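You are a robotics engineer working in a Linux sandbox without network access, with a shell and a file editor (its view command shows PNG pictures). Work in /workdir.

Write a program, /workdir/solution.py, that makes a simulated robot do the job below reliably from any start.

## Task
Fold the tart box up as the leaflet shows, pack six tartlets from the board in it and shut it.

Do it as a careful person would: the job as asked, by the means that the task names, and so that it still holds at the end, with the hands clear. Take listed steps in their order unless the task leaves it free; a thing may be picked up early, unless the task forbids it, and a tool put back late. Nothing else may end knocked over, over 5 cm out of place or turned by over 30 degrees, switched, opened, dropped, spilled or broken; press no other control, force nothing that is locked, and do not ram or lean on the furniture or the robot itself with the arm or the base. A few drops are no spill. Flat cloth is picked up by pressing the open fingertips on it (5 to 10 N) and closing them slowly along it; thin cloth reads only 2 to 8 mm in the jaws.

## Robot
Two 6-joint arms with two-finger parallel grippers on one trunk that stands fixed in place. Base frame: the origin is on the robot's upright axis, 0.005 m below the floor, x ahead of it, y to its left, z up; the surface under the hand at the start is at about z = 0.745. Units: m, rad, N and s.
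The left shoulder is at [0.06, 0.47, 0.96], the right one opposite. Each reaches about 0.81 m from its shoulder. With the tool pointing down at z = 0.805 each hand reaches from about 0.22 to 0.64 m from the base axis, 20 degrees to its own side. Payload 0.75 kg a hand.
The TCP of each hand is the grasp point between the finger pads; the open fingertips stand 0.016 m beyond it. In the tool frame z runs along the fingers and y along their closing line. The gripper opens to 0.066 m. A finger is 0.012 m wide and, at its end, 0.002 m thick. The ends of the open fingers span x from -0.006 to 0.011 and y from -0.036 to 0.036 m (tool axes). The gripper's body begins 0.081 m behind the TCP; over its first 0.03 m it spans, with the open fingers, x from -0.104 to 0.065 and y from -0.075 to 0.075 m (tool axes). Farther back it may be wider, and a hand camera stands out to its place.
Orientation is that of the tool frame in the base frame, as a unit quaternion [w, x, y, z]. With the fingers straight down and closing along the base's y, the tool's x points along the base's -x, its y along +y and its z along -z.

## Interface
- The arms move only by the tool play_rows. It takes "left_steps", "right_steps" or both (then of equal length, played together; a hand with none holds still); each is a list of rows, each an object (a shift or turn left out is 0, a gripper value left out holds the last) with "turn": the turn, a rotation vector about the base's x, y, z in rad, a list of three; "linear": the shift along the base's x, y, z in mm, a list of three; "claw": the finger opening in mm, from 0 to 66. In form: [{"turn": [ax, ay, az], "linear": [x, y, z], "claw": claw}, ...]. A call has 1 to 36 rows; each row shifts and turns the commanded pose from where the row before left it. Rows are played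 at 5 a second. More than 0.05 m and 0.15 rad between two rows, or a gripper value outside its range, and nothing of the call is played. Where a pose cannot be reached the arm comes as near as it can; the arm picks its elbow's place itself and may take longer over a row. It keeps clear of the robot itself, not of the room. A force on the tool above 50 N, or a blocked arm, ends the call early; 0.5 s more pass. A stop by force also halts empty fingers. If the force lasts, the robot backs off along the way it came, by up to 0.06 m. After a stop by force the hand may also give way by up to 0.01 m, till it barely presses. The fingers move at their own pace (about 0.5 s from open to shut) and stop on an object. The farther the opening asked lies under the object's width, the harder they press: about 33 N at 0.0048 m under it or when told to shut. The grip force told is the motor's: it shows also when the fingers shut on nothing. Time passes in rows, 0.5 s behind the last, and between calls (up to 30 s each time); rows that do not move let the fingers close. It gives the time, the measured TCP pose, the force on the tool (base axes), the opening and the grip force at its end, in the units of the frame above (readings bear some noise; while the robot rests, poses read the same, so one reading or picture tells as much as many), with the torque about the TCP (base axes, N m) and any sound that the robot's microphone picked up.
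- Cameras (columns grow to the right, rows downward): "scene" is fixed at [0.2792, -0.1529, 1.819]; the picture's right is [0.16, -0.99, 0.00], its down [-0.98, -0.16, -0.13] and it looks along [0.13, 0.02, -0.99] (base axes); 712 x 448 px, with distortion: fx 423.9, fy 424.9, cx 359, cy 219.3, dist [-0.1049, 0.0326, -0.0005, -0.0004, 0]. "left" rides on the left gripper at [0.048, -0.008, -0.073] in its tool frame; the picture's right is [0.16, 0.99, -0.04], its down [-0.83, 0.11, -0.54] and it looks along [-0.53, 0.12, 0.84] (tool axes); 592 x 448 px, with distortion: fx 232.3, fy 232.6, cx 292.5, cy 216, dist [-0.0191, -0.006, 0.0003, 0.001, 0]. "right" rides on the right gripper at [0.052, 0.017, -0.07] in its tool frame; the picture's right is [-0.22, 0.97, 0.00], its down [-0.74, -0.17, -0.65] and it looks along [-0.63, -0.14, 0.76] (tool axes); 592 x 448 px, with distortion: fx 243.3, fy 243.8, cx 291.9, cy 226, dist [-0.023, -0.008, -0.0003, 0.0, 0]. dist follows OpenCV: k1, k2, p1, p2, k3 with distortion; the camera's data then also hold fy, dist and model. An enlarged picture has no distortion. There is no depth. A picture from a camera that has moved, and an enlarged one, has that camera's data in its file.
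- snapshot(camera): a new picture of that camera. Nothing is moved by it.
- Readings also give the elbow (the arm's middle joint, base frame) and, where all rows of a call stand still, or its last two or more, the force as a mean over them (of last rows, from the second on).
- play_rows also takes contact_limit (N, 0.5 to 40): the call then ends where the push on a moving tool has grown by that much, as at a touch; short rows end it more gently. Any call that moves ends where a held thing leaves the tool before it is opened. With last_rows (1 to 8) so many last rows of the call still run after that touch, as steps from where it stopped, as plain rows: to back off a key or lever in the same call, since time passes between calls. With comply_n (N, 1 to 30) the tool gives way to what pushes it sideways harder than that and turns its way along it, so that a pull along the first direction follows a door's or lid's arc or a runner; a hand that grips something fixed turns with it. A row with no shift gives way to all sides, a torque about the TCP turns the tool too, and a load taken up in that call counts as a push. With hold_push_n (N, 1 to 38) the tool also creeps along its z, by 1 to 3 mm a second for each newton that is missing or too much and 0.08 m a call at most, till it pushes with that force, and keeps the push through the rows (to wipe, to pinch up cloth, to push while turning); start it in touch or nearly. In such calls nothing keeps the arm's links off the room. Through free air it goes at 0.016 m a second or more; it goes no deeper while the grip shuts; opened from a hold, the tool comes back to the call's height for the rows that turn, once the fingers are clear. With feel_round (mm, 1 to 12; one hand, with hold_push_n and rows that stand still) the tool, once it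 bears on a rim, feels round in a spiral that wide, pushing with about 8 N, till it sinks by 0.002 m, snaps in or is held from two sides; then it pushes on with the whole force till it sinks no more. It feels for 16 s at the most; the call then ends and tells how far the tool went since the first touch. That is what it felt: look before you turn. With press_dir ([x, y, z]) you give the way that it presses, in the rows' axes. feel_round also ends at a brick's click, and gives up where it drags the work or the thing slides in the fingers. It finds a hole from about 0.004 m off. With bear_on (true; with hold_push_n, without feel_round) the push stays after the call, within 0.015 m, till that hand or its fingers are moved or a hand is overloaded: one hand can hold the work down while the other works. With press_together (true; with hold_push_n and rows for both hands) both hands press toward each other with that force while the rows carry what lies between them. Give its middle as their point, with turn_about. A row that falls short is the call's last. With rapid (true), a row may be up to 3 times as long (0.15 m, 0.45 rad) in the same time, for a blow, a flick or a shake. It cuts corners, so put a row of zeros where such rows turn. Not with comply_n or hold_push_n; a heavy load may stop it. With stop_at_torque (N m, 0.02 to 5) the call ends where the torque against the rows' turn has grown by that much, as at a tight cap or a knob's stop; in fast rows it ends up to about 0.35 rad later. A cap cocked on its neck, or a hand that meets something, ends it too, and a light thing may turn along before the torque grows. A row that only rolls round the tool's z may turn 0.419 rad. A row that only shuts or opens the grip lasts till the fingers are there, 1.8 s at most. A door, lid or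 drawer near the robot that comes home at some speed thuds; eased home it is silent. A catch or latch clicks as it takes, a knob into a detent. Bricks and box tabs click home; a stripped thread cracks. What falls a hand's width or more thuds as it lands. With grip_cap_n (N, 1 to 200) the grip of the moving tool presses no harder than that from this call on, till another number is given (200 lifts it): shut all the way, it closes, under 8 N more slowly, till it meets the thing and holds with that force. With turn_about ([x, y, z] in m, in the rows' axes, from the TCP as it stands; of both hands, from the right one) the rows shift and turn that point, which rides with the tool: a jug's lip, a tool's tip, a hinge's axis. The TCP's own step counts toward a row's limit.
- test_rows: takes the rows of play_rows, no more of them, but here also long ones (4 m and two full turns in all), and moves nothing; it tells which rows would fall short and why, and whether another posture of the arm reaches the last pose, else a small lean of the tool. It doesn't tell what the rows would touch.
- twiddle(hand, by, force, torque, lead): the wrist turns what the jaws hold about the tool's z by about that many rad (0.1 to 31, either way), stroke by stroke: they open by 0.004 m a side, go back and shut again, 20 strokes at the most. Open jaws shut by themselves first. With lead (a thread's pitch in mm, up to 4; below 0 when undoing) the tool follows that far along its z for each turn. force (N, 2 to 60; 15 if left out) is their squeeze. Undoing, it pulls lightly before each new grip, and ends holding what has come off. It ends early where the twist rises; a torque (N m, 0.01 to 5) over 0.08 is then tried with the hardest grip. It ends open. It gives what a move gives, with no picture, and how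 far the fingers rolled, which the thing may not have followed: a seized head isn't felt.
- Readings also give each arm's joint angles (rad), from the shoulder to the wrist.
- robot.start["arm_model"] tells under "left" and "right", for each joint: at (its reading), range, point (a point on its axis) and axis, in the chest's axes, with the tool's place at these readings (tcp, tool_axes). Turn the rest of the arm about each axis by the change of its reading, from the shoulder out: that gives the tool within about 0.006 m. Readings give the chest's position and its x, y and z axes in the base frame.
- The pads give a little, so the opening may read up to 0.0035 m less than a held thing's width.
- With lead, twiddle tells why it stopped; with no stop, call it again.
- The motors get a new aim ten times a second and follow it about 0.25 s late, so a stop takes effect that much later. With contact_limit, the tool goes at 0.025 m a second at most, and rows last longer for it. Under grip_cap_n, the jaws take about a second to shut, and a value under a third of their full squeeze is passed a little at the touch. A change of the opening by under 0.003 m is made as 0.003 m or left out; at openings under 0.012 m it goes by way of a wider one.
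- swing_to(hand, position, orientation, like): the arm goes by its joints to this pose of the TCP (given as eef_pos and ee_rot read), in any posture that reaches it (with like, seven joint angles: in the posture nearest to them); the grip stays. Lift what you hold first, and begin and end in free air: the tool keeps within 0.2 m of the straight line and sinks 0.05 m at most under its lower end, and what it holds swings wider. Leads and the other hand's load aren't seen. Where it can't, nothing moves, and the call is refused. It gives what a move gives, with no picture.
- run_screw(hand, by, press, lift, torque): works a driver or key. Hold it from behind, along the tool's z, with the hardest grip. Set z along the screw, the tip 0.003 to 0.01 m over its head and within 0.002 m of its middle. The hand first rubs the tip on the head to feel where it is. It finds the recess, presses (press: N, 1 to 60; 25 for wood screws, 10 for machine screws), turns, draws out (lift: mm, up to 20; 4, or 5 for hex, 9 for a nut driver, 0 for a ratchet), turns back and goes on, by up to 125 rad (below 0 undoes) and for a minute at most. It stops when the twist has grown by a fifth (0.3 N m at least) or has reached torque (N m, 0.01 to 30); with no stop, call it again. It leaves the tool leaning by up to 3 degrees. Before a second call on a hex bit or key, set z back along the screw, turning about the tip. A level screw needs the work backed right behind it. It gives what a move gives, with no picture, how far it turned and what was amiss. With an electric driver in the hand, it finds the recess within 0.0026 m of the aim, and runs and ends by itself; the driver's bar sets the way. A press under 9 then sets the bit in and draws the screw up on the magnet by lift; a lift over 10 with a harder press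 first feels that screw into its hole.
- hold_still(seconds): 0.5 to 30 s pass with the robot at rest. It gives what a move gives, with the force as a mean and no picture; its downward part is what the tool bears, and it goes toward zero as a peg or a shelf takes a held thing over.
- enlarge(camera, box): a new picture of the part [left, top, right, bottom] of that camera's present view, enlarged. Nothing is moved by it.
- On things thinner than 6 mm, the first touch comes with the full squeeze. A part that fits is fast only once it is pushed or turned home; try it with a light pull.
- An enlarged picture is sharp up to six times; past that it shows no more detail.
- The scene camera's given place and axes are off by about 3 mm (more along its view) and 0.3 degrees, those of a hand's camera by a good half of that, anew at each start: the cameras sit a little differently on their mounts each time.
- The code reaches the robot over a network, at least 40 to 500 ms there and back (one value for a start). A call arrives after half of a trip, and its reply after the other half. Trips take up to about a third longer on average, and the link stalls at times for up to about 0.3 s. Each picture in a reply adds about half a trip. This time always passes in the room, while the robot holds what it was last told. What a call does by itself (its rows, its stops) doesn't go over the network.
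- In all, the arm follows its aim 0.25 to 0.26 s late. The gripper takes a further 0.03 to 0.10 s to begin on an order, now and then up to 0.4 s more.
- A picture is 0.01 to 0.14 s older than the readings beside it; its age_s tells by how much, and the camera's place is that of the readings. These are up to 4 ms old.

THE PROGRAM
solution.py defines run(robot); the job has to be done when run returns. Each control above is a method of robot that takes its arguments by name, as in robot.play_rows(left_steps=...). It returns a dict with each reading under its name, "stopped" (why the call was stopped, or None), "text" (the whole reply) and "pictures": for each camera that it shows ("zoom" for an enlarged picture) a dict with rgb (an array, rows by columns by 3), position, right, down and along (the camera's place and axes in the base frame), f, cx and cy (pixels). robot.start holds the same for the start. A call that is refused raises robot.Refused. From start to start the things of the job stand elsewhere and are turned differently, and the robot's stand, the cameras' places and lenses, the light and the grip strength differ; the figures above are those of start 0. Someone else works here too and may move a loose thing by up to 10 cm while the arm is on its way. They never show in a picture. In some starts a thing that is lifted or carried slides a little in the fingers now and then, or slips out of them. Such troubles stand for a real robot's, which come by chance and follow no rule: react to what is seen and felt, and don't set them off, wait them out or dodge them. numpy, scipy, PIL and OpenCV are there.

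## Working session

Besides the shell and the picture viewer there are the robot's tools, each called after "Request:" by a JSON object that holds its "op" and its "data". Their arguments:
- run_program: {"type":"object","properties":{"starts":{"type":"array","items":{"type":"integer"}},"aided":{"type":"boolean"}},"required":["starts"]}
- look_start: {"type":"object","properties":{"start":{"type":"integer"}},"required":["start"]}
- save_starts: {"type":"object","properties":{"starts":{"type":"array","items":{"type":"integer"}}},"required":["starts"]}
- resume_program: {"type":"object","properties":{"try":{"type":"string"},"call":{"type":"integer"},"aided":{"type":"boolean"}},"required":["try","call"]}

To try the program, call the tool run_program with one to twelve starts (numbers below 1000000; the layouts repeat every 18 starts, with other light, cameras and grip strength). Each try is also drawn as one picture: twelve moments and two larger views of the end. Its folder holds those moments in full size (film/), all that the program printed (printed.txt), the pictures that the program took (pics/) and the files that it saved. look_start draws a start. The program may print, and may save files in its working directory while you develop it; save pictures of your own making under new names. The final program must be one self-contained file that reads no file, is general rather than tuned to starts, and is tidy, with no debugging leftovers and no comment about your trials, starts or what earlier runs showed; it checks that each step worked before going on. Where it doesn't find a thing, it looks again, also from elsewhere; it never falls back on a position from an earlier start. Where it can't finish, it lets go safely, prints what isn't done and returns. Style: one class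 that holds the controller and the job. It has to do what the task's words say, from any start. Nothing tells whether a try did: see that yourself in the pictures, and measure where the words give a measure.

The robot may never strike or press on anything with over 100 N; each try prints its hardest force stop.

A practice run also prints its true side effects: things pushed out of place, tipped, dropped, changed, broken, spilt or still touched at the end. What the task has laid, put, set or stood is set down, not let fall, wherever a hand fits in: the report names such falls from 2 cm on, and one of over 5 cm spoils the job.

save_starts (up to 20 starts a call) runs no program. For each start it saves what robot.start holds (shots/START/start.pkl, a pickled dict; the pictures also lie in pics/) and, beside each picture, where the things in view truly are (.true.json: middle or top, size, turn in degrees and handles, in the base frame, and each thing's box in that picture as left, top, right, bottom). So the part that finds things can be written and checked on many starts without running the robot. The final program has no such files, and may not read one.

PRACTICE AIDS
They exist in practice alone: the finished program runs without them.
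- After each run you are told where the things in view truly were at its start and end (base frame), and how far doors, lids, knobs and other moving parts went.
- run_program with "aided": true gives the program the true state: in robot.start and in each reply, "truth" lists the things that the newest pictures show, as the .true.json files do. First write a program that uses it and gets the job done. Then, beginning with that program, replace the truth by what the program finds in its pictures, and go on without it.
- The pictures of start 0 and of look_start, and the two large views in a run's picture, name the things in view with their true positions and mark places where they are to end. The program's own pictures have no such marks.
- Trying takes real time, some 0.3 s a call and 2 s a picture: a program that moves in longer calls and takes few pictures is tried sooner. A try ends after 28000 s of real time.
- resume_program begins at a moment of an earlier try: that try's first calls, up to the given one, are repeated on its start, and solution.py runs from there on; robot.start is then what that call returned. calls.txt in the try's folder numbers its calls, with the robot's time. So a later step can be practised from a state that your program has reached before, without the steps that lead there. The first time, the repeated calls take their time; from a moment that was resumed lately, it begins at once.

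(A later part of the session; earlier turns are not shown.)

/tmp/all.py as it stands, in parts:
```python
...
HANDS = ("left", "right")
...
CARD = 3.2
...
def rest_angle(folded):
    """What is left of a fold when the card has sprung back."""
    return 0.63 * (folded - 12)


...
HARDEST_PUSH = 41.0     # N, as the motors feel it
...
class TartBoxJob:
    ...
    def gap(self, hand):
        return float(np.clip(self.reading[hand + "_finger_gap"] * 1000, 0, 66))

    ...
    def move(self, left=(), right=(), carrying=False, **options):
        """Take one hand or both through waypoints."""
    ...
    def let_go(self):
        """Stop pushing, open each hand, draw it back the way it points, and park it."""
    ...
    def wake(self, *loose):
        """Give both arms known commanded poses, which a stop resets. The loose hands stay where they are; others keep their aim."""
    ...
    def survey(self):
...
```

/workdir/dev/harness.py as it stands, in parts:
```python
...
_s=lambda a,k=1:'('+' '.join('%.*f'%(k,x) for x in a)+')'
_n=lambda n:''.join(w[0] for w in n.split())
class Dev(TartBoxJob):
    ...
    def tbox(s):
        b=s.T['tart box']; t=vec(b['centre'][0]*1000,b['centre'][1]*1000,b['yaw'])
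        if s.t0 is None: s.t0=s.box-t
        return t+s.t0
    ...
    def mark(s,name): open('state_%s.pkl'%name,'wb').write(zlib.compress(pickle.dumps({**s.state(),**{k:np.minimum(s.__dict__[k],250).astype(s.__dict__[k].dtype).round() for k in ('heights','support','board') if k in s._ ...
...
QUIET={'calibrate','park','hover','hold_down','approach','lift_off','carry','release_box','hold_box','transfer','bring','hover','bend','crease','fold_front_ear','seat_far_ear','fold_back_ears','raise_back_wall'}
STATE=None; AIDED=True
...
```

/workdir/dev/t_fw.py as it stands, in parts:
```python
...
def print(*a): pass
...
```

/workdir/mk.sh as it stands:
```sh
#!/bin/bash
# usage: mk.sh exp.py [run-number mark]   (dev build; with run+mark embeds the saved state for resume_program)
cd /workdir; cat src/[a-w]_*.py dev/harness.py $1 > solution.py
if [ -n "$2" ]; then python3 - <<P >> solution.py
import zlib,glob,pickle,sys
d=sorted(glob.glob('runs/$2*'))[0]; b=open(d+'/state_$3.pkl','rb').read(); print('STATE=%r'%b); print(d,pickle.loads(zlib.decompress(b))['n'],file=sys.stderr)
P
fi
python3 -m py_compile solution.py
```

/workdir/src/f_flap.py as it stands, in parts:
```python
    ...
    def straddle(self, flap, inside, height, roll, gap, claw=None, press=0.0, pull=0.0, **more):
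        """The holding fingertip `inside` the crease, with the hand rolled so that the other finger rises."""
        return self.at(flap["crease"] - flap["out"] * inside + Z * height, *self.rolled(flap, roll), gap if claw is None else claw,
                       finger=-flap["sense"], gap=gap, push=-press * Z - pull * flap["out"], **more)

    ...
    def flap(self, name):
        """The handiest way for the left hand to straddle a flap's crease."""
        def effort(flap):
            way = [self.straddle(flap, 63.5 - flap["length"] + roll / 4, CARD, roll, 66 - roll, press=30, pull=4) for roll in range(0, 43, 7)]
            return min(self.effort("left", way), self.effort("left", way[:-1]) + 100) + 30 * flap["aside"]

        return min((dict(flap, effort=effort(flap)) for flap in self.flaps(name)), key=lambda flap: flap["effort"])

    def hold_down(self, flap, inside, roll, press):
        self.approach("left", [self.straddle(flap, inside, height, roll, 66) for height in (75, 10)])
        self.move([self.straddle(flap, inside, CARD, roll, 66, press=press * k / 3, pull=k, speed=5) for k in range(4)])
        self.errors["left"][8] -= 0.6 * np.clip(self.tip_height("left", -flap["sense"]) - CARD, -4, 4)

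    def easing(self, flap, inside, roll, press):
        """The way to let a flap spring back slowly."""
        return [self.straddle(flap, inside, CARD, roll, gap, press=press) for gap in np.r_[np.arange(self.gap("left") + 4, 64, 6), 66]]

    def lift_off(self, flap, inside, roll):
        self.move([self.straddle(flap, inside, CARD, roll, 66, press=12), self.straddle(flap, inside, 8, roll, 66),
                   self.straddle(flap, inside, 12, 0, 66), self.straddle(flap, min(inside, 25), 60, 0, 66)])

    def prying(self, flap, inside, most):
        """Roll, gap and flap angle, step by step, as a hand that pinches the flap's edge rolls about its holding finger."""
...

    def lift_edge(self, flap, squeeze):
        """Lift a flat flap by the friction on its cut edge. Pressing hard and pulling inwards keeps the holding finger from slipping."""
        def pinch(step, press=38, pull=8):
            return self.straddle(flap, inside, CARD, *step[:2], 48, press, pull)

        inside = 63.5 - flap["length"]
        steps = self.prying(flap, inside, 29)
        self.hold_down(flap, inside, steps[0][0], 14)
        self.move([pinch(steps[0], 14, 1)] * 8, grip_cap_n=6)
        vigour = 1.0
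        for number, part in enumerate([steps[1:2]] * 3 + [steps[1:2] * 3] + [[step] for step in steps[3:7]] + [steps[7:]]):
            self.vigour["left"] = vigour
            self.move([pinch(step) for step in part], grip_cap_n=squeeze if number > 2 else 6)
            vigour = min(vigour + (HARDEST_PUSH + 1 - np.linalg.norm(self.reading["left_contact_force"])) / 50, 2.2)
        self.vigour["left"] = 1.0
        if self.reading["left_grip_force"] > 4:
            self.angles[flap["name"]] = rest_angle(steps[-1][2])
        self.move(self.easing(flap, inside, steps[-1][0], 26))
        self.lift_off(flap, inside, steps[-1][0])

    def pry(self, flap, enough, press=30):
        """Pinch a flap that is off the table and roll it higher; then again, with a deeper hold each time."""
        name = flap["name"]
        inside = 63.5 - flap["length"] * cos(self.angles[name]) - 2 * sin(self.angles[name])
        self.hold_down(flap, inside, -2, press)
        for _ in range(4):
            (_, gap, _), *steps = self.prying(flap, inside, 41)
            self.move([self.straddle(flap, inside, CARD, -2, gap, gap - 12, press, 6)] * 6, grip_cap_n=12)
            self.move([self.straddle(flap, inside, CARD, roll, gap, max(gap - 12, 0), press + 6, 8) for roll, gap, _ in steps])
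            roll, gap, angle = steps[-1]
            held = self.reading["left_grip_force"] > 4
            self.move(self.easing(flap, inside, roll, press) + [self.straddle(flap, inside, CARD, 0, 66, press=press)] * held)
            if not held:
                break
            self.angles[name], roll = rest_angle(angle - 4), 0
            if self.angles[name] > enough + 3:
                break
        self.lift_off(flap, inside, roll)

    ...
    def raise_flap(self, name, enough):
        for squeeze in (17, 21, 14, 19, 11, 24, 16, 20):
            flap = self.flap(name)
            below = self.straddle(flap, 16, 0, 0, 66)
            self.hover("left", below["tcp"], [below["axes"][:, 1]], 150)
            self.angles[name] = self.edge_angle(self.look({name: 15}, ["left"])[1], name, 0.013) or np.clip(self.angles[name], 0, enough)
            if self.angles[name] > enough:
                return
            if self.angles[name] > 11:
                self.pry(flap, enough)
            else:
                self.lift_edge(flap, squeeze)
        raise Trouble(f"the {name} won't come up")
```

Request:
{"op": "resume_program", "data": {"try": "146_start303", "call": 40, "aided": true}}

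```text
start 303: the program ran to its end; ended at 150 s after 42 calls; force stops 0; side effects: none; picture: runs/150_start303/film.png
truly, at the start (base frame, m): tart box middle [0.407, 0.137, 0.733], turned -8.0 degrees; tartlet middle [0.531, -0.232, 0.755], turned -52.0 degrees; tart box inside top [0.408, 0.139, 0.735], turned -8.0 degrees; tartlet middle [0.598, -0.152, 0.755], turned 95.0 degrees; tartlet middle [0.498, -0.154, 0.755], turned -68.0 degrees; tartlet middle [0.621, -0.256, 0.755], turned 143.0 degrees; tartlet middle [0.533, -0.092, 0.755], turned 136.0 degrees; tartlet middle [0.664, -0.208, 0.755], turned -11.0 degrees; tart box front wall middle [0.392, 0.028, 0.733], turned to -0.0 degrees (shut 90.0, open 0.0); tart box wall top middle [0.389, 0.001, 0.733], turned to -0.0 degrees (shut 90.0, open 0.0); tart box left side middle [0.288, 0.154, 0.733], turned to 0.0 degrees (shut 90.0, open 0.0); tart box right side middle [0.526, 0.121, 0.733], turned to 0.0 degrees (shut 90.0, open 0.0); tart box inner wall middle [0.385, -0.025, 0.733], turned to 0.0 degrees (shut 90.0, open 0.0); tart box left front ear middle [0.273, 0.042, 0.733], turned to -0.0 degrees (shut 90.0, open 0.0); tart box back wall middle [0.422, 0.247, 0.733], turned to -0.0 degrees (shut 90.0, open 0.0); tart box right front ear middle [0.511, 0.01, 0.733], turned to -0.0 degrees (shut 90.0, open 0.0)
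truly, at the end (base frame, m): tart box middle [0.412, 0.136, 0.733], turned -8.0 degrees; tartlet middle [0.531, -0.232, 0.755], turned -52.0 degrees; tart box inside top [0.413, 0.137, 0.735], turned -8.0 degrees; tartlet middle [0.598, -0.152, 0.755], turned 95.0 degrees; tartlet middle [0.498, -0.154, 0.755], turned -68.0 degrees; tartlet middle [0.621, -0.256, 0.755], turned 143.0 degrees; tartlet middle [0.533, -0.092, 0.755], turned 136.0 degrees; tartlet middle [0.664, -0.208, 0.755], turned -11.0 degrees; tart box left side middle [0.293, 0.153, 0.734], turned to 2.8 degrees (shut 90.0, open 0.0); tart box left front ear middle [0.277, 0.042, 0.734], turned to 0.0 degrees (shut 90.0, open 0.0); tart box left back ear middle [0.309, 0.261, 0.734], turned to 0.0 degrees (shut 90.0, open 0.0); tart box front wall middle [0.396, 0.027, 0.733], turned to 0.0 degrees (shut 90.0, open 0.0); tart box back wall middle [0.428, 0.245, 0.733], turned to -0.0 degrees (shut 90.0, open 0.0); tart box wall top middle [0.393, 0.0, 0.733], turned to -0.0 degrees (shut 90.0, open 0.0); tart box inner wall middle [0.389, -0.026, 0.733], turned to -0.0 degrees (shut 90.0, open 0.0); tart box left lid wing middle [0.334, 0.368, 0.733], turned to 0.0 degrees (shut 90.0, open 0.0)
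truly, parts that move: tart box front wall turns from 90 (shut) to 0 (open) degrees: -0 at the start, -0 to -0 on the way, 0 at the end; tart box wall top turns from 90 (shut) to 0 (open) degrees: -0 at the start, -0 to -0 on the way, -0 at the end; tart box left side turns from 90 (shut) to 0 (open) degrees: 0 at the start, 0 to 18.1 on the way, 2.8 at the end; tart box right side turns from 90 (shut) to 0 (open) degrees: 0 at the start, 0 to 0 on the way, 0 at the end; tart box inner wall turns from 90 (shut) to 0 (open) degrees: 0 at the start, 0 to 0 on the way, -0 at the end; tart box left front ear turns from 90 (shut) to 0 (open) degrees: -0 at the start, -0 to -0 on the way, 0 at the end; tart box back wall turns from 90 (shut) to 0 (open) degrees: -0 at the start, -0 to 0.1 on the way, -0 at the end; tart box right front ear turns from 90 (shut) to 0 (open) degrees: -0 at the start, -0 to -0 on the way, -0 at the end
```

```bash
cd /workdir && cat $(ls -d runs/* | tail -1)/out.txt | cut -c1-150
```

```text
 pinch A 81.5 2.6 B 144.5 -0.3 pull 6 P 23 g 61.0/6 ang -0.0 dep 0.3 sl -2
 up A 82.1 2.5 B 144.9 4.5 pull 6 P 22 g 60.8/5 ang 5.6 dep 0.2 sl -3
 open A 81.8 2.5 B 149.7 4.7 pull -5 P 14 g 65.9/1 ang 0.5 dep -4.3 sl -4
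 down A 81.8 2.6 B 149.8 -0.4 pull -5 P 11 g 66.0/1 ang 0.5 dep 0.8 sl -4
 pinch A 82.7 2.5 B 145.3 -0.4 pull 4 P 16 g 60.7/7 ang 0.5 dep 0.8 sl -4
 up A 82.8 2.6 B 145.3 3.2 pull 7 P 20 g 60.5/6 ang 4.6 dep 0.6 sl -4
 open A 82.7 2.5 B 150.5 2.7 pull -4 P 15 g 65.8/1 ang 0.8 dep -2.0 sl -5
 down A 82.0 2.5 B 149.8 -0.5 pull -6 P 12 g 65.9/1 ang 0.8 dep 1.2 sl -4
 pinch A 83.0 2.5 B 145.4 -0.4 pull 5 P 18 g 60.4/5 ang 0.8 dep 1.1 sl -4
 up A 82.9 2.6 B 145.1 1.4 pull 6 P 22 g 60.2/5 ang 2.7 dep 0.8 sl -4
 open A 82.2 2.6 B 150.2 1.2 pull -2 P 18 g 66.0/0 ang 1.2 dep -0.2 sl -5
 down A 82.6 2.4 B 150.5 -0.7 pull -6 P 11 g 66.0/0 ang 1.2 dep 1.7 sl -5
 pinch A 83.4 2.6 B 145.1 0.0 pull 5 P 17 g 59.8/8 ang 1.3 dep 1.1 sl -5
 up A 83.5 2.4 B 145.1 2.0 pull 6 P 22 g 59.6/7 ang 3.8 dep 1.1 sl -5
 open A 83.2 2.5 B 151.1 2.1 pull -5 P 14 g 65.9/0 ang 0.9 dep -1.4 sl -6
 down A 83.8 2.5 B 151.8 -0.5 pull -5 P 10 g 66.0/1 ang 0.9 dep 1.3 sl -6
63 look (3 -1 -0) ls~0 471/13 ls=1
trial left side skew 0
  A 81.3 2.8 B 144.4 0.2 pull 4 P 17 g 61.2/7 ang 1.0 dep 0.7 sl -2
 r-0.2 s0 A 82.0 3.3 B 145.1 2.9 pull 8 P 39 g 61.1/7 ang 3.5 dep -0.0 sl -3
 r3 s0 A 81.8 3.0 B 144.7 5.9 pull 11 P 39 g 61.0/9 ang 7.3 dep 0.1 sl -3
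 r6 s0 A 82.0 3.2 B 144.3 9.2 pull 11 P 40 g 60.6/8 ang 11.1 dep -0.2 sl -3
 r6 s0 A 81.9 3.2 B 144.1 9.2 pull 8 P 39 g 60.5/13 ang 11.1 dep -0.2 sl -3
 r8 s0 A 81.7 3.0 B 143.6 11.2 pull 11 P 42 g 60.4/13 ang 13.7 dep -0.0 sl -3
 r9 s0 A 81.8 3.1 B 143.3 12.2 pull 11 P 40 g 60.2/12 ang 14.9 dep -0.1 sl -3
 r10 s0 A 81.6 3.0 B 142.9 13.4 pull 11 P 41 g 60.2/12 ang 16.4 dep -0.0 sl -3
 r11 s0 A 81.7 3.1 B 142.7 14.1 pull 11 P 39 g 60.0/11 ang 17.4 dep -0.0 sl -3
 r12 s0 A 81.7 3.2 B 142.3 15.7 pull 12 P 43 g 59.9/11 ang 18.1 dep -1.0 sl -3
 r14 s0 A 81.5 3.1 B 131.6 14.8 pull 7 P 35 g 49.4/0 ang 2.8 dep -12.5 sl -2
rest 2.8
== mark end 82 t=150
```

```bash
cd /workdir
python3 - <<'E'
s=open('src/f_flap.py').read()
a=s.index('    def lift_edge'); b=s.index('    def pry(self')
s=s[:a]+'''    def lift_edge(self, flap, squeeze):
        """Lift a flat flap by the friction on its cut edge. Pressing hard and pulling inwards keeps the holding finger from slipping."""
        def pinch(roll, gap=62.5, press=38, pull=7):
            return self.straddle(flap, inside, CARD, roll, gap, 46, press, pull)

        inside = 63.5 - flap["length"]
        steps = self.prying(flap, inside, 29)
        self.hold_down(flap, inside, -2.5, 18)
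        light = np.clip(34 - self.reading["left_contact_force"][2], 18, 30)
        # A first small lift leaves the edge a millimetre off the table, so that the fingertip then gets a hold below it.
        self.move([pinch(-2.5, 62.5, light, 1)] * 8 + [pinch(-0.3, 62.5, light, 3)] * 3, grip_cap_n=6)
        self.move([self.straddle(flap, inside, CARD, roll, 66, press=light + 4) for roll in [-0.3] * 4 + [-2.5] * 2])
        self.move([pinch(-2.5, 62.5, light + 2, 1)] * 8)
        vigour = 1.0
        for number, part in enumerate([steps[1:2]] * 3 + [steps[1:2] * 3] + [[step] for step in steps[3:8]] + [steps[8:] or steps[-1:]]):
            self.vigour["left"] = vigour
            self.move([pinch(*step[:2]) for step in part], grip_cap_n=squeeze if number > 2 else 6)
            vigour = min(vigour + (HARDEST_PUSH + 1 - np.linalg.norm(self.reading["left_contact_force"])) / 50, 2.2)
            roll, _, angle = part[-1]
            if self.reading["left_grip_force"] < 2.5 and self.gap("left") < 50:
                break
        else:
            self.angles[flap["name"]] = rest_angle(angle)
        self.vigour["left"] = 1.0
        self.move(self.easing(flap, inside, roll, 26))
        self.lift_off(flap, inside, roll)

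'''+s[b:]
s=s.replace("(17, 21, 14, 19, 11, 24, 16, 20)","(15, 14, 18, 12, 21, 15, 11, 24)")
open('src/f_flap.py','w').write(s)
E
cp dev/x7.py dev/x7b.py; cat > dev/x7.py <<'E'
AIDED=False
QUIET|={'lift_edge','pry'}
def exp(g):
    if not STATE: g.wake(*HANDS); g.survey(); g.mark('cal')
    def wrap(fn):
        f=getattr(g,fn)
        def w(flap,*a):
            o=[]; mv=g.move1
            def m(*x,**k):
                mv(*x,**k)
                if x[0]==fn: o.append('%.*f/%.0f/%.0f'%(len(o)<3,g.T[flap['name']]['now'],g.reading['left_grip_force'],np.linalg.norm(g.reading['left_contact_force'])))
            g.move1=m
            try: f(flap,*a)
            finally: del g.move1; print(' ',fn[:4],_n(flap['name']),*a,'sk',flap['skew'],*o,'-> %.1f'%g.T[flap['name']]['now'],_s(g.tbox()-g.box,0))
        setattr(g,fn,w)
    wrap('lift_edge'); wrap('pry')
    for name in ('left side','right side','left lid wing','right lid wing','lid flap'):
        if g.flap(name)['effort']>150: continue
        try: g.raise_flap(name,11)
        except Trouble as e: print(str(e)[:90]); g.let_go()
E
./mk.sh dev/x7.py
```

```text
(no output)
```

Request:
{"op": "run_program", "data": {"starts": [303,308,235,309,207], "aided": true}}

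```text
start 303: the program crashed; ended at 88 s after 45 calls; force stops 0; side effects: none; picture: runs/151_start303/film.png
truly, at the start (base frame, m): tart box middle [0.407, 0.137, 0.733], turned -8.0 degrees; tartlet middle [0.531, -0.232, 0.755], turned -52.0 degrees; tart box inside top [0.408, 0.139, 0.735], turned -8.0 degrees; tartlet middle [0.598, -0.152, 0.755], turned 95.0 degrees; tartlet middle [0.498, -0.154, 0.755], turned -68.0 degrees; tartlet middle [0.621, -0.256, 0.755], turned 143.0 degrees; tartlet middle [0.533, -0.092, 0.755], turned 136.0 degrees; tartlet middle [0.664, -0.208, 0.755], turned -11.0 degrees; tart box front wall middle [0.392, 0.028, 0.733], turned to -0.0 degrees (shut 90.0, open 0.0); tart box wall top middle [0.389, 0.001, 0.733], turned to -0.0 degrees (shut 90.0, open 0.0); tart box left side middle [0.288, 0.154, 0.733], turned to 0.0 degrees (shut 90.0, open 0.0); tart box right side middle [0.526, 0.121, 0.733], turned to 0.0 degrees (shut 90.0, open 0.0); tart box inner wall middle [0.385, -0.025, 0.733], turned to 0.0 degrees (shut 90.0, open 0.0); tart box left front ear middle [0.273, 0.042, 0.733], turned to -0.0 degrees (shut 90.0, open 0.0); tart box back wall middle [0.422, 0.247, 0.733], turned to -0.0 degrees (shut 90.0, open 0.0); tart box right front ear middle [0.511, 0.01, 0.733], turned to -0.0 degrees (shut 90.0, open 0.0)
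truly, at the end (base frame, m): tart box middle [0.407, 0.137, 0.733], turned -8.0 degrees; tartlet middle [0.531, -0.232, 0.755], turned -52.0 degrees; tart box inside top [0.408, 0.139, 0.735], turned -8.0 degrees; tartlet middle [0.598, -0.152, 0.755], turned 95.0 degrees; tartlet middle [0.498, -0.154, 0.755], turned -68.0 degrees; tartlet middle [0.621, -0.256, 0.755], turned 143.0 degrees; tartlet middle [0.533, -0.092, 0.755], turned 136.0 degrees; tartlet middle [0.664, -0.208, 0.755], turned -11.0 degrees; tart box left side middle [0.288, 0.154, 0.733], turned to 0.0 degrees (shut 90.0, open 0.0); tart box left front ear middle [0.273, 0.042, 0.733], turned to -0.0 degrees (shut 90.0, open 0.0); tart box left back ear middle [0.303, 0.262, 0.733], turned to 0.0 degrees (shut 90.0, open 0.0); tart box front wall middle [0.392, 0.028, 0.733], turned to -0.0 degrees (shut 90.0, open 0.0); tart box back wall middle [0.422, 0.247, 0.733], turned to -0.0 degrees (shut 90.0, open 0.0); tart box wall top middle [0.389, 0.001, 0.733], turned to -0.0 degrees (shut 90.0, open 0.0); tart box inner wall middle [0.385, -0.025, 0.733], turned to 0.0 degrees (shut 90.0, open 0.0); tart box left lid wing middle [0.328, 0.369, 0.733], turned to 0.0 degrees (shut 90.0, open 0.0)
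truly, parts that move: tart box front wall turns from 90 (shut) to 0 (open) degrees: -0 at the start, -0 to -0 on the way, -0 at the end; tart box wall top turns from 90 (shut) to 0 (open) degrees: -0 at the start, -0 to -0 on the way, -0 at the end; tart box left side turns from 90 (shut) to 0 (open) degrees: 0 at the start, 0 to 0 on the way, 0 at the end; tart box right side turns from 90 (shut) to 0 (open) degrees: 0 at the start, 0 to 0 on the way, 0 at the end; tart box inner wall turns from 90 (shut) to 0 (open) degrees: 0 at the start, 0 to 0 on the way, 0 at the end; tart box left front ear turns from 90 (shut) to 0 (open) degrees: -0 at the start, -0 to -0 on the way, -0 at the end; tart box back wall turns from 90 (shut) to 0 (open) degrees: -0 at the start, -0 to -0 on the way, -0 at the end; tart box right front ear turns from 90 (shut) to 0 (open) degrees: -0 at the start, -0 to -0 on the way, -0 at the end
Traceback (most recent call last):
  File "solution.py", line 1883, in run
    finally: g.mark('end'); pickle.dump(g.log,open('log.pkl','wb')); pickle.dump(SERVO,open('servo.pkl','wb'))
             ~~~~~~^^^^^^^
  File "solution.py", line 1871, in mark
    def mark(s,name): open('state_%s.pkl'%name,'wb').write(zlib.compress(pickle.dumps({**s.state(),**{k:np.minimum(s.__dict__[k],250).astype(s.__dict__[k].dtype).round() for k in ('heights','support','board') if k in s.__dict__},'stage':name}))); print('== mark',name,s.n,'t=%.0f'%s.reading['time'])
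                                                                                         ~~~~~~~^^
  File "solution.py", line 1852, in state
    def state(s): return pickle.loads(pickle.dumps({k:v for k,v in s.__dict__.items() if k not in('overview','robot','log','reading','heights','room','support','board')}))
                                      ~~~~~~~~~~~~^^^^^^^^^^^^^^^^^^^^^^^^^^^^^^^^^^^^^^^^^^^^^^^^^^^^^^^^^^^^^^^^^^^^^^^^^^^^^^^^^^^^^^^^^^^^^^^^^^^^^^^^^^^^^^^^^^^^^^^^
AttributeError: Can't get local object 'exp.<locals>.wrap.<locals>.w'

start 308: the program crashed; ended at 116 s after 45 calls; force stops 0; side effects: none; picture: runs/151_start308/film.png
truly, at the start (base frame, m): tart box middle [0.428, 0.078, 0.745], turned -5.0 degrees; tartlet middle [0.35, -0.295, 0.766], turned 111.0 degrees; tart box inside top [0.428, 0.08, 0.747], turned -5.0 degrees; tartlet middle [0.441, -0.308, 0.766], turned 89.0 degrees; tartlet middle [0.535, -0.261, 0.766], turned 9.0 degrees; tartlet middle [0.457, -0.24, 0.766], turned 149.0 degrees; tartlet middle [0.39, -0.235, 0.766], turned -42.0 degrees; tartlet middle [0.519, -0.362, 0.766], turned 107.0 degrees; tart box left front ear middle [0.298, -0.022, 0.745], turned to -0.0 degrees (shut 90.0, open 0.0); tart box left side middle [0.308, 0.089, 0.745], turned to 0.0 degrees (shut 90.0, open 0.0); tart box front wall middle [0.417, -0.032, 0.745], turned to -0.0 degrees (shut 90.0, open 0.0); tart box wall top middle [0.415, -0.058, 0.745], turned to -0.0 degrees (shut 90.0, open 0.0); tart box inner wall middle [0.412, -0.085, 0.745], turned to 0.0 degrees (shut 90.0, open 0.0); tart box left back ear middle [0.318, 0.199, 0.745], turned to 0.0 degrees (shut 90.0, open 0.0); board middle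 [0.453, -0.285, 0.75], turned -111.0 degrees; tart box right front ear middle [0.537, -0.045, 0.745], turned to -0.0 degrees (shut 90.0, open 0.0)
truly, at the end (base frame, m): tart box middle [0.428, 0.078, 0.745], turned -5.0 degrees; tartlet middle [0.35, -0.295, 0.766], turned 111.0 degrees; tart box inside top [0.428, 0.08, 0.747], turned -5.0 degrees; tartlet middle [0.441, -0.308, 0.766], turned 89.0 degrees; tartlet middle [0.535, -0.261, 0.766], turned 9.0 degrees; tartlet middle [0.457, -0.24, 0.766], turned 149.0 degrees; tartlet middle [0.39, -0.235, 0.766], turned -42.0 degrees; tartlet middle [0.519, -0.362, 0.766], turned 107.0 degrees; tart box left side middle [0.308, 0.089, 0.745], turned to 0.0 degrees (shut 90.0, open 0.0); tart box left back ear middle [0.318, 0.199, 0.745], turned to 0.0 degrees (shut 90.0, open 0.0); tart box left front ear middle [0.298, -0.022, 0.745], turned to -0.0 degrees (shut 90.0, open 0.0); tart box front wall middle [0.417, -0.032, 0.745], turned to -0.0 degrees (shut 90.0, open 0.0); tart box back wall middle [0.438, 0.188, 0.745], turned to -0.0 degrees (shut 90.0, open 0.0); tart box wall top middle [0.415, -0.058, 0.745], turned to -0.0 degrees (shut 90.0, open 0.0); tart box inner wall middle [0.412, -0.085, 0.745], turned to 0.0 degrees (shut 90.0, open 0.0); tart box left lid wing middle [0.338, 0.306, 0.745], turned to 0.0 degrees (shut 90.0, open 0.0)
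truly, parts that move: tart box left front ear turns from 90 (shut) to 0 (open) degrees: -0 at the start, -0 to -0 on the way, -0 at the end; tart box left side turns from 90 (shut) to 0 (open) degrees: 0 at the start, 0 to 0 on the way, 0 at the end; tart box front wall turns from 90 (shut) to 0 (open) degrees: -0 at the start, -0 to -0 on the way, -0 at the end; tart box wall top turns from 90 (shut) to 0 (open) degrees: -0 at the start, -0 to -0 on the way, -0 at the end; tart box inner wall turns from 90 (shut) to 0 (open) degrees: 0 at the start, 0 to 0 on the way, 0 at the end; tart box left back ear turns from 90 (shut) to 0 (open) degrees: 0 at the start, 0 to 0 on the way, 0 at the end; tart box right front ear turns from 90 (shut) to 0 (open) degrees: -0 at the start, -0 to -0 on the way, -0 at the end; tart box lid flap turns from 90 (shut) to 0 (open) degrees: 0 at the start, 0 to 0 on the way, 0 at the end
Traceback (most recent call last):
  File "solution.py", line 1883, in run
    finally: g.mark('end'); pickle.dump(g.log,open('log.pkl','wb')); pickle.dump(SERVO,open('servo.pkl','wb'))
             ~~~~~~^^^^^^^
  File "solution.py", line 1871, in mark
    def mark(s,name): open('state_%s.pkl'%name,'wb').write(zlib.compress(pickle.dumps({**s.state(),**{k:np.minimum(s.__dict__[k],250).astype(s.__dict__[k].dtype).round() for k in ('heights','support','board') if k in s.__dict__},'stage':name}))); print('== mark',name,s.n,'t=%.0f'%s.reading['time'])
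                                                                                         ~~~~~~~^^
  File "solution.py", line 1852, in state
    def state(s): return pickle.loads(pickle.dumps({k:v for k,v in s.__dict__.items() if k not in('overview','robot','log','reading','heights','room','support','board')}))
                                      ~~~~~~~~~~~~^^^^^^^^^^^^^^^^^^^^^^^^^^^^^^^^^^^^^^^^^^^^^^^^^^^^^^^^^^^^^^^^^^^^^^^^^^^^^^^^^^^^^^^^^^^^^^^^^^^^^^^^^^^^^^^^^^^^^^^^
AttributeError: Can't get local object 'exp.<locals>.wrap.<locals>.w'

start 235: the program crashed; ended at 107 s after 46 calls; force stops 0; side effects: none; picture: runs/151_start235/film.png
truly, at the start (base frame, m): tart box middle [0.391, 0.235, 0.742], turned 10.0 degrees; tartlet middle [0.488, -0.198, 0.763], turned -54.0 degrees; tart box inside top [0.391, 0.237, 0.743], turned 10.0 degrees; tartlet middle [0.394, -0.262, 0.763], turned 91.0 degrees; tartlet middle [0.463, -0.292, 0.763], turned -55.0 degrees; tartlet middle [0.383, -0.202, 0.763], turned 24.0 degrees; tartlet middle [0.312, -0.253, 0.763], turned -78.0 degrees; tartlet middle [0.317, -0.185, 0.763], turned 72.0 degrees; tart box left front ear middle [0.292, 0.104, 0.742], turned to -0.0 degrees (shut 90.0, open 0.0); tart box inner wall middle [0.419, 0.074, 0.742], turned to 0.0 degrees (shut 90.0, open 0.0); tart box wall top middle [0.415, 0.1, 0.742], turned to -0.0 degrees (shut 90.0, open 0.0); tart box front wall middle [0.41, 0.126, 0.742], turned to -0.0 degrees (shut 90.0, open 0.0); tart box left side middle [0.273, 0.215, 0.742], turned to 0.0 degrees (shut 90.0, open 0.0); board middle [0.388, -0.228, 0.746], turned 83.0 degrees; tart box right front ear middle [0.529, 0.145, 0.742],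 turned to -0.0 degrees (shut 90.0, open 0.0); tart box right side middle [0.51, 0.256, 0.742], turned to 0.0 degrees (shut 90.0, open 0.0)
truly, at the end (base frame, m): tart box middle [0.391, 0.235, 0.742], turned 10.0 degrees; tartlet middle [0.488, -0.198, 0.763], turned -54.0 degrees; tart box inside top [0.391, 0.237, 0.743], turned 10.0 degrees; tartlet middle [0.394, -0.262, 0.763], turned 91.0 degrees; tartlet middle [0.463, -0.292, 0.763], turned -55.0 degrees; tartlet middle [0.383, -0.202, 0.763], turned 24.0 degrees; tartlet middle [0.312, -0.253, 0.763], turned -78.0 degrees; tartlet middle [0.317, -0.185, 0.763], turned 72.0 degrees; tart box left side middle [0.273, 0.215, 0.742], turned to 0.0 degrees (shut 90.0, open 0.0); tart box left front ear middle [0.292, 0.104, 0.742], turned to -0.0 degrees (shut 90.0, open 0.0); tart box left back ear middle [0.254, 0.323, 0.742], turned to 0.0 degrees (shut 90.0, open 0.0); tart box front wall middle [0.41, 0.126, 0.742], turned to -0.0 degrees (shut 90.0, open 0.0); tart box back wall middle [0.372, 0.344, 0.742], turned to -0.0 degrees (shut 90.0, open 0.0); tart box wall top middle [0.415, 0.1, 0.742], turned to -0.0 degrees (shut 90.0, open 0.0); tart box inner wall middle [0.419, 0.074, 0.742], turned to 0.0 degrees (shut 90.0, open 0.0); tart box left lid wing middle [0.245, 0.432, 0.742], turned to 0.0 degrees (shut 90.0, open 0.0)
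truly, parts that move: tart box left front ear turns from 90 (shut) to 0 (open) degrees: -0 at the start, -0 to -0 on the way, -0 at the end; tart box inner wall turns from 90 (shut) to 0 (open) degrees: 0 at the start, 0 to 0 on the way, 0 at the end; tart box wall top turns from 90 (shut) to 0 (open) degrees: -0 at the start, -0 to -0 on the way, -0 at the end; tart box front wall turns from 90 (shut) to 0 (open) degrees: -0 at the start, -0 to -0 on the way, -0 at the end; tart box left side turns from 90 (shut) to 0 (open) degrees: 0 at the start, 0 to 0 on the way, 0 at the end; tart box right front ear turns from 90 (shut) to 0 (open) degrees: -0 at the start, -0 to -0 on the way, -0 at the end; tart box right side turns from 90 (shut) to 0 (open) degrees: 0 at the start, 0 to 0 on the way, 0 at the end; tart box lid flap turns from 90 (shut) to 0 (open) degrees: 0 at the start, 0 to 0 on the way, 0 at the end
Traceback (most recent call last):
  File "solution.py", line 1883, in run
    finally: g.mark('end'); pickle.dump(g.log,open('log.pkl','wb')); pickle.dump(SERVO,open('servo.pkl','wb'))
             ~~~~~~^^^^^^^
  File "solution.py", line 1871, in mark
    def mark(s,name): open('state_%s.pkl'%name,'wb').write(zlib.compress(pickle.dumps({**s.state(),**{k:np.minimum(s.__dict__[k],250).astype(s.__dict__[k].dtype).round() for k in ('heights','support','board') if k in s.__dict__},'stage':name}))); print('== mark',name,s.n,'t=%.0f'%s.reading['time'])
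                                                                                         ~~~~~~~^^
  File "solution.py", line 1852, in state
    def state(s): return pickle.loads(pickle.dumps({k:v for k,v in s.__dict__.items() if k not in('overview','robot','log','reading','heights','room','support','board')}))
                                      ~~~~~~~~~~~~^^^^^^^^^^^^^^^^^^^^^^^^^^^^^^^^^^^^^^^^^^^^^^^^^^^^^^^^^^^^^^^^^^^^^^^^^^^^^^^^^^^^^^^^^^^^^^^^^^^^^^^^^^^^^^^^^^^^^^^^
AttributeError: Can't get local object 'exp.<locals>.wrap.<locals>.w'

start 309: the program crashed; ended at 83 s after 44 calls; force stops 0; side effects: none; picture: runs/151_start309/film.png
truly, at the start (base frame, m): tart box middle [0.477, 0.079, 0.749], turned -29.0 degrees; tartlet middle [0.32, -0.295, 0.77], turned -119.0 degrees; tart box inside top [0.477, 0.08, 0.751], turned -29.0 degrees; tartlet middle [0.516, -0.2, 0.77], turned 80.0 degrees; tartlet middle [0.324, -0.182, 0.77], turned -155.0 degrees; tartlet middle [0.397, -0.282, 0.77], turned 29.0 degrees; tartlet middle [0.413, -0.222, 0.77], turned -170.0 degrees; tartlet middle [0.501, -0.28, 0.77], turned 15.0 degrees; board middle [0.411, -0.25, 0.754], turned 87.0 degrees; tart box left front ear middle [0.317, 0.04, 0.749], turned to -0.0 degrees (shut 90.0, open 0.0); tart box left side middle [0.372, 0.138, 0.749], turned to 0.0 degrees (shut 90.0, open 0.0); tart box front wall middle [0.422, -0.017, 0.749], turned to -0.0 degrees (shut 90.0, open 0.0); tart box wall top middle [0.409, -0.041, 0.749], turned to -0.0 degrees (shut 90.0, open 0.0); tart box inner wall middle [0.396, -0.064, 0.749], turned to 0.0 degrees (shut 90.0, open 0.0); tart box left back ear middle [0.426, 0.233, 0.749], turned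 to 0.0 degrees (shut 90.0, open 0.0); tart box right front ear middle [0.526, -0.078, 0.749], turned to -0.0 degrees (shut 90.0, open 0.0)
truly, at the end (base frame, m): tart box middle [0.477, 0.079, 0.749], turned -29.0 degrees; tartlet middle [0.32, -0.295, 0.77], turned -119.0 degrees; tart box inside top [0.477, 0.08, 0.751], turned -29.0 degrees; tartlet middle [0.516, -0.2, 0.77], turned 80.0 degrees; tartlet middle [0.324, -0.182, 0.77], turned -155.0 degrees; tartlet middle [0.397, -0.282, 0.77], turned 29.0 degrees; tartlet middle [0.413, -0.222, 0.77], turned -170.0 degrees; tartlet middle [0.501, -0.28, 0.77], turned 15.0 degrees; tart box left side middle [0.372, 0.138, 0.749], turned to 0.0 degrees (shut 90.0, open 0.0); tart box left back ear middle [0.426, 0.233, 0.749], turned to 0.0 degrees (shut 90.0, open 0.0); tart box left front ear middle [0.317, 0.04, 0.749], turned to -0.0 degrees (shut 90.0, open 0.0); tart box back wall middle [0.531, 0.175, 0.749], turned to -0.0 degrees (shut 90.0, open 0.0); tart box front wall middle [0.422, -0.017, 0.749], turned to -0.0 degrees (shut 90.0, open 0.0); tart box wall top middle [0.409, -0.041, 0.749], turned to -0.0 degrees (shut 90.0, open 0.0); tart box left lid wing middle [0.488, 0.323, 0.749], turned to 0.0 degrees (shut 90.0, open 0.0); tart box inner wall middle [0.396, -0.064, 0.749], turned to 0.0 degrees (shut 90.0, open 0.0)
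truly, parts that move: tart box left front ear turns from 90 (shut) to 0 (open) degrees: -0 at the start, -0 to -0 on the way, -0 at the end; tart box left side turns from 90 (shut) to 0 (open) degrees: 0 at the start, 0 to 0 on the way, 0 at the end; tart box front wall turns from 90 (shut) to 0 (open) degrees: -0 at the start, -0 to -0 on the way, -0 at the end; tart box wall top turns from 90 (shut) to 0 (open) degrees: -0 at the start, -0 to -0 on the way, -0 at the end; tart box inner wall turns from 90 (shut) to 0 (open) degrees: 0 at the start, 0 to 0 on the way, 0 at the end; tart box left back ear turns from 90 (shut) to 0 (open) degrees: 0 at the start, 0 to 0 on the way, 0 at the end; tart box right front ear turns from 90 (shut) to 0 (open) degrees: -0 at the start, -0 to -0 on the way, -0 at the end; tart box left lid wing turns from 90 (shut) to 0 (open) degrees: 0 at the start, 0 to 0 on the way, 0 at the end
Traceback (most recent call last):
  File "solution.py", line 1883, in run
    finally: g.mark('end'); pickle.dump(g.log,open('log.pkl','wb')); pickle.dump(SERVO,open('servo.pkl','wb'))
             ~~~~~~^^^^^^^
  File "solution.py", line 1871, in mark
    def mark(s,name): open('state_%s.pkl'%name,'wb').write(zlib.compress(pickle.dumps({**s.state(),**{k:np.minimum(s.__dict__[k],250).astype(s.__dict__[k].dtype).round() for k in ('heights','support','board') if k in s.__dict__},'stage':name}))); print('== mark',name,s.n,'t=%.0f'%s.reading['time'])
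                                                                                         ~~~~~~~^^
  File "solution.py", line 1852, in state
    def state(s): return pickle.loads(pickle.dumps({k:v for k,v in s.__dict__.items() if k not in('overview','robot','log','reading','heights','room','support','board')}))
                                      ~~~~~~~~~~~~^^^^^^^^^^^^^^^^^^^^^^^^^^^^^^^^^^^^^^^^^^^^^^^^^^^^^^^^^^^^^^^^^^^^^^^^^^^^^^^^^^^^^^^^^^^^^^^^^^^^^^^^^^^^^^^^^^^^^^^^
AttributeError: Can't get local object 'exp.<locals>.wrap.<locals>.w'

start 207: the program crashed; ended at 94 s after 46 calls; force stops 0; side effects: none; picture: runs/151_start207/film.png
truly, at the start (base frame, m): tart box middle [0.326, 0.29, 0.748], turned 47.0 degrees; tartlet middle [0.468, -0.172, 0.77], turned -65.0 degrees; tart box inside top [0.325, 0.291, 0.75], turned 47.0 degrees; tartlet middle [0.392, -0.136, 0.77], turned -102.0 degrees; tartlet middle [0.35, 0.015, 0.77], turned 51.0 degrees; tartlet middle [0.444, 0.023, 0.77], turned 145.0 degrees; tartlet middle [0.36, -0.053, 0.77], turned -118.0 degrees; tartlet middle [0.455, -0.051, 0.77], turned -67.0 degrees; board middle [0.42, -0.068, 0.753], turned -177.0 degrees; tart box front wall middle [0.407, 0.214, 0.748], turned to -0.0 degrees (shut 90.0, open 0.0); tart box wall top middle [0.427, 0.196, 0.748], turned to -0.0 degrees (shut 90.0, open 0.0); tart box right front ear middle [0.49, 0.301, 0.748], turned to -0.0 degrees (shut 90.0, open 0.0); tart box right side middle [0.408, 0.378, 0.748], turned to 0.0 degrees (shut 90.0, open 0.0); tart box inner wall middle [0.446, 0.178, 0.748], turned to 0.0 degrees (shut 90.0, open 0.0); box leaflet middle [0.65, 0.335, 0.88], turned -64.0 degrees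; tart box left front ear middle [0.327, 0.125, 0.748], turned to -0.0 degrees (shut 90.0, open 0.0)
truly, at the end (base frame, m): tart box middle [0.326, 0.29, 0.748], turned 47.0 degrees; tartlet middle [0.468, -0.172, 0.77], turned -65.0 degrees; tartlet middle [0.392, -0.136, 0.77], turned -102.0 degrees; tartlet middle [0.35, 0.015, 0.77], turned 51.0 degrees; tartlet middle [0.444, 0.023, 0.77], turned 145.0 degrees; tartlet middle [0.36, -0.053, 0.77], turned -118.0 degrees; tartlet middle [0.455, -0.051, 0.77], turned -67.0 degrees; tart box left side middle [0.245, 0.201, 0.748], turned to 0.0 degrees (shut 90.0, open 0.0); tart box left front ear middle [0.327, 0.125, 0.748], turned to -0.0 degrees (shut 90.0, open 0.0); tart box left back ear middle [0.164, 0.276, 0.748], turned to 0.0 degrees (shut 90.0, open 0.0); tart box front wall middle [0.407, 0.214, 0.748], turned to -0.0 degrees (shut 90.0, open 0.0); tart box back wall middle [0.246, 0.365, 0.748], turned to -0.0 degrees (shut 90.0, open 0.0); tart box wall top middle [0.427, 0.196, 0.748], turned to -0.0 degrees (shut 90.0, open 0.0); tart box inner wall middle [0.446, 0.178, 0.748], turned to 0.0 degrees (shut 90.0, open 0.0); tart box left lid wing middle [0.091, 0.357, 0.748], turned to 0.0 degrees (shut 90.0, open 0.0); tart box right side middle [0.408, 0.378, 0.748], turned to 0.0 degrees (shut 90.0, open 0.0)
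truly, parts that move: tart box front wall turns from 90 (shut) to 0 (open) degrees: -0 at the start, -0 to -0 on the way, -0 at the end; tart box wall top turns from 90 (shut) to 0 (open) degrees: -0 at the start, -0 to -0 on the way, -0 at the end; tart box right front ear turns from 90 (shut) to 0 (open) degrees: -0 at the start, -0 to -0 on the way, -0 at the end; tart box right side turns from 90 (shut) to 0 (open) degrees: 0 at the start, 0 to 0 on the way, 0 at the end; tart box inner wall turns from 90 (shut) to 0 (open) degrees: 0 at the start, 0 to 0 on the way, 0 at the end; tart box left front ear turns from 90 (shut) to 0 (open) degrees: -0 at the start, -0 to -0 on the way, -0 at the end; tart box right lid wing turns from 90 (shut) to 0 (open) degrees: 0 at the start, 0 to 0 on the way, 0 at the end; tart box right back ear turns from 90 (shut) to 0 (open) degrees: 0 at the start, 0 to 0 on the way, 0 at the end
Traceback (most recent call last):
  File "solution.py", line 1883, in run
    finally: g.mark('end'); pickle.dump(g.log,open('log.pkl','wb')); pickle.dump(SERVO,open('servo.pkl','wb'))
             ~~~~~~^^^^^^^
  File "solution.py", line 1871, in mark
    def mark(s,name): open('state_%s.pkl'%name,'wb').write(zlib.compress(pickle.dumps({**s.state(),**{k:np.minimum(s.__dict__[k],250).astype(s.__dict__[k].dtype).round() for k in ('heights','support','board') if k in s.__dict__},'stage':name}))); print('== mark',name,s.n,'t=%.0f'%s.reading['time'])
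                                                                                         ~~~~~~~^^
  File "solution.py", line 1852, in state
    def state(s): return pickle.loads(pickle.dumps({k:v for k,v in s.__dict__.items() if k not in('overview','robot','log','reading','heights','room','support','board')}))
                                      ~~~~~~~~~~~~^^^^^^^^^^^^^^^^^^^^^^^^^^^^^^^^^^^^^^^^^^^^^^^^^^^^^^^^^^^^^^^^^^^^^^^^^^^^^^^^^^^^^^^^^^^^^^^^^^^^^^^^^^^^^^^^^^^^^^^^
AttributeError: Can't get local object 'exp.<locals>.wrap.<locals>.w'
```

```bash
cd /workdir && for r in runs/151_*; do echo "== $r"; grep -v -E " look |^edge|^== |^blank" $r/out.txt | cut -c1-230; done
```

```text
== runs/151_start207
left [ 0.8  0.2 -0.3 -2.5  2.7  5.5  8.4  4.7 -3.3  1.  -1.1  0.5 -0.2 -0.1  0. ] 1070 38
right [  1.3  -0.3  -0.2  -3.6  -0.    1.    2.2   3.9 -11.2   1.8  -1.1  -0.7   0.1  -0.1   0. ] 887 42
,motors={h:s.motors(h) for h in HANDS},gaps={h:s.gap(h) for h in HANDS}))
                                                                                                                                                                 ~~~~~~~^^
  File "solution.py", line 1852, in state
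    def state(s): return pickle.loads(pickle.dumps({k:v for k,v in s.__dict__.items() if k not in('overview','robot','log','reading','heights','room','support','board')}))
                                      ~~~~~~~~~~~~^^^^^^^^^^^^^^^^^^^^^^^^^^^^^^^^^^^^^^^^^^^^^^^^^^^^^^^^^^^^^^^^^^^^^^^^^^^^^^^^^^^^^^^^^^^^^^^^^^^^^^^^^^^^^^^^^^^^^^^^
AttributeError: Can't get local object 'exp.<locals>.wrap.<locals>.w'

== runs/151_start235
left [-0.5  0.2 -0.   0.3  3.1  1.2 15.4  1.   0.9 -1.8 -1.1  3.5 -0.3 -0.1  0. ] 1409 42
right [-0.3 -0.3  0.3 -0.9  0.5  0.7 -3.   3.  -2.   1.1 -0.3 -1.9  0.  -0.1  0. ] 1231 35
,motors={h:s.motors(h) for h in HANDS},gaps={h:s.gap(h) for h in HANDS}))
                                                                                                                                                                 ~~~~~~~^^
  File "solution.py", line 1852, in state
    def state(s): return pickle.loads(pickle.dumps({k:v for k,v in s.__dict__.items() if k not in('overview','robot','log','reading','heights','room','support','board')}))
                                      ~~~~~~~~~~~~^^^^^^^^^^^^^^^^^^^^^^^^^^^^^^^^^^^^^^^^^^^^^^^^^^^^^^^^^^^^^^^^^^^^^^^^^^^^^^^^^^^^^^^^^^^^^^^^^^^^^^^^^^^^^^^^^^^^^^^^
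AttributeError: Can't get local object 'exp.<locals>.wrap.<locals>.w'

== runs/151_start303
left [ 1.5 -0.2 -0.3 -4.4 -0.9  2.2  6.7 -3.2 -6.8  2.6 -0.  -1.  -0.  -0.   0. ] 1420 94
right [ -0.7  -1.   -0.2   3.6   2.3  -0.3  20.1  -9.7 -11.3   0.1  -1.6   3.   -0.1   0.    0. ] 1169 104
,motors={h:s.motors(h) for h in HANDS},gaps={h:s.gap(h) for h in HANDS}))
                                                                                                                                                                 ~~~~~~~^^
  File "solution.py", line 1852, in state
    def state(s): return pickle.loads(pickle.dumps({k:v for k,v in s.__dict__.items() if k not in('overview','robot','log','reading','heights','room','support','board')}))
                                      ~~~~~~~~~~~~^^^^^^^^^^^^^^^^^^^^^^^^^^^^^^^^^^^^^^^^^^^^^^^^^^^^^^^^^^^^^^^^^^^^^^^^^^^^^^^^^^^^^^^^^^^^^^^^^^^^^^^^^^^^^^^^^^^^^^^^
AttributeError: Can't get local object 'exp.<locals>.wrap.<locals>.w'

== runs/151_start308
left [-0.2 -0.2  0.2 -0.4 -1.2 -3.  -1.5 -1.7 -6.2 -1.1  1.1 -1.5 -0.1 -0.  -0. ] 1663 50
right [ 0.2  0.1  0.  -1.7  0.2 -1.6 -1.2 -1.4 -4.5 -0.7 -0.6  0.4  0.   0.1 -0. ] 1227 55
,motors={h:s.motors(h) for h in HANDS},gaps={h:s.gap(h) for h in HANDS}))
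                                                                                                                                                                 ~~~~~~~^^
  File "solution.py", line 1852, in state
    def state(s): return pickle.loads(pickle.dumps({k:v for k,v in s.__dict__.items() if k not in('overview','robot','log','reading','heights','room','support','board')}))
                                      ~~~~~~~~~~~~^^^^^^^^^^^^^^^^^^^^^^^^^^^^^^^^^^^^^^^^^^^^^^^^^^^^^^^^^^^^^^^^^^^^^^^^^^^^^^^^^^^^^^^^^^^^^^^^^^^^^^^^^^^^^^^^^^^^^^^^
AttributeError: Can't get local object 'exp.<locals>.wrap.<locals>.w'

== runs/151_start309
left [ 0.6 -0.2  0.1 -1.2 -0.8 -1.8 -7.5  7.5 -3.6 -0.3 -0.2  1.7 -0.  -0.2 -0. ] 1468 27
right [ 1.1 -0.2  0.3 -3.3  0.3  0.8 -1.8 10.5 -3.2 -0.  -0.3  1.5 -0.1 -0.1  0. ] 1153 25
,motors={h:s.motors(h) for h in HANDS},gaps={h:s.gap(h) for h in HANDS}))
                                                                                                                                                                 ~~~~~~~^^
  File "solution.py", line 1852, in state
    def state(s): return pickle.loads(pickle.dumps({k:v for k,v in s.__dict__.items() if k not in('overview','robot','log','reading','heights','room','support','board')}))
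                                      ~~~~~~~~~~~~^^^^^^^^^^^^^^^^^^^^^^^^^^^^^^^^^^^^^^^^^^^^^^^^^^^^^^^^^^^^^^^^^^^^^^^^^^^^^^^^^^^^^^^^^^^^^^^^^^^^^^^^^^^^^^^^^^^^^^^^
AttributeError: Can't get local object 'exp.<locals>.wrap.<locals>.w'
```

```bash
cd /workdir && sed -i "s/if k not in('overview','robot','log','reading','heights','room','support','board')}/if not callable(v) and k not in('overview','robot','log','reading','heights','room','support','board')}/" dev/harness.py && ./mk.sh dev/x7.py && grep -c "not callable" solution.py
```

```text
1
```

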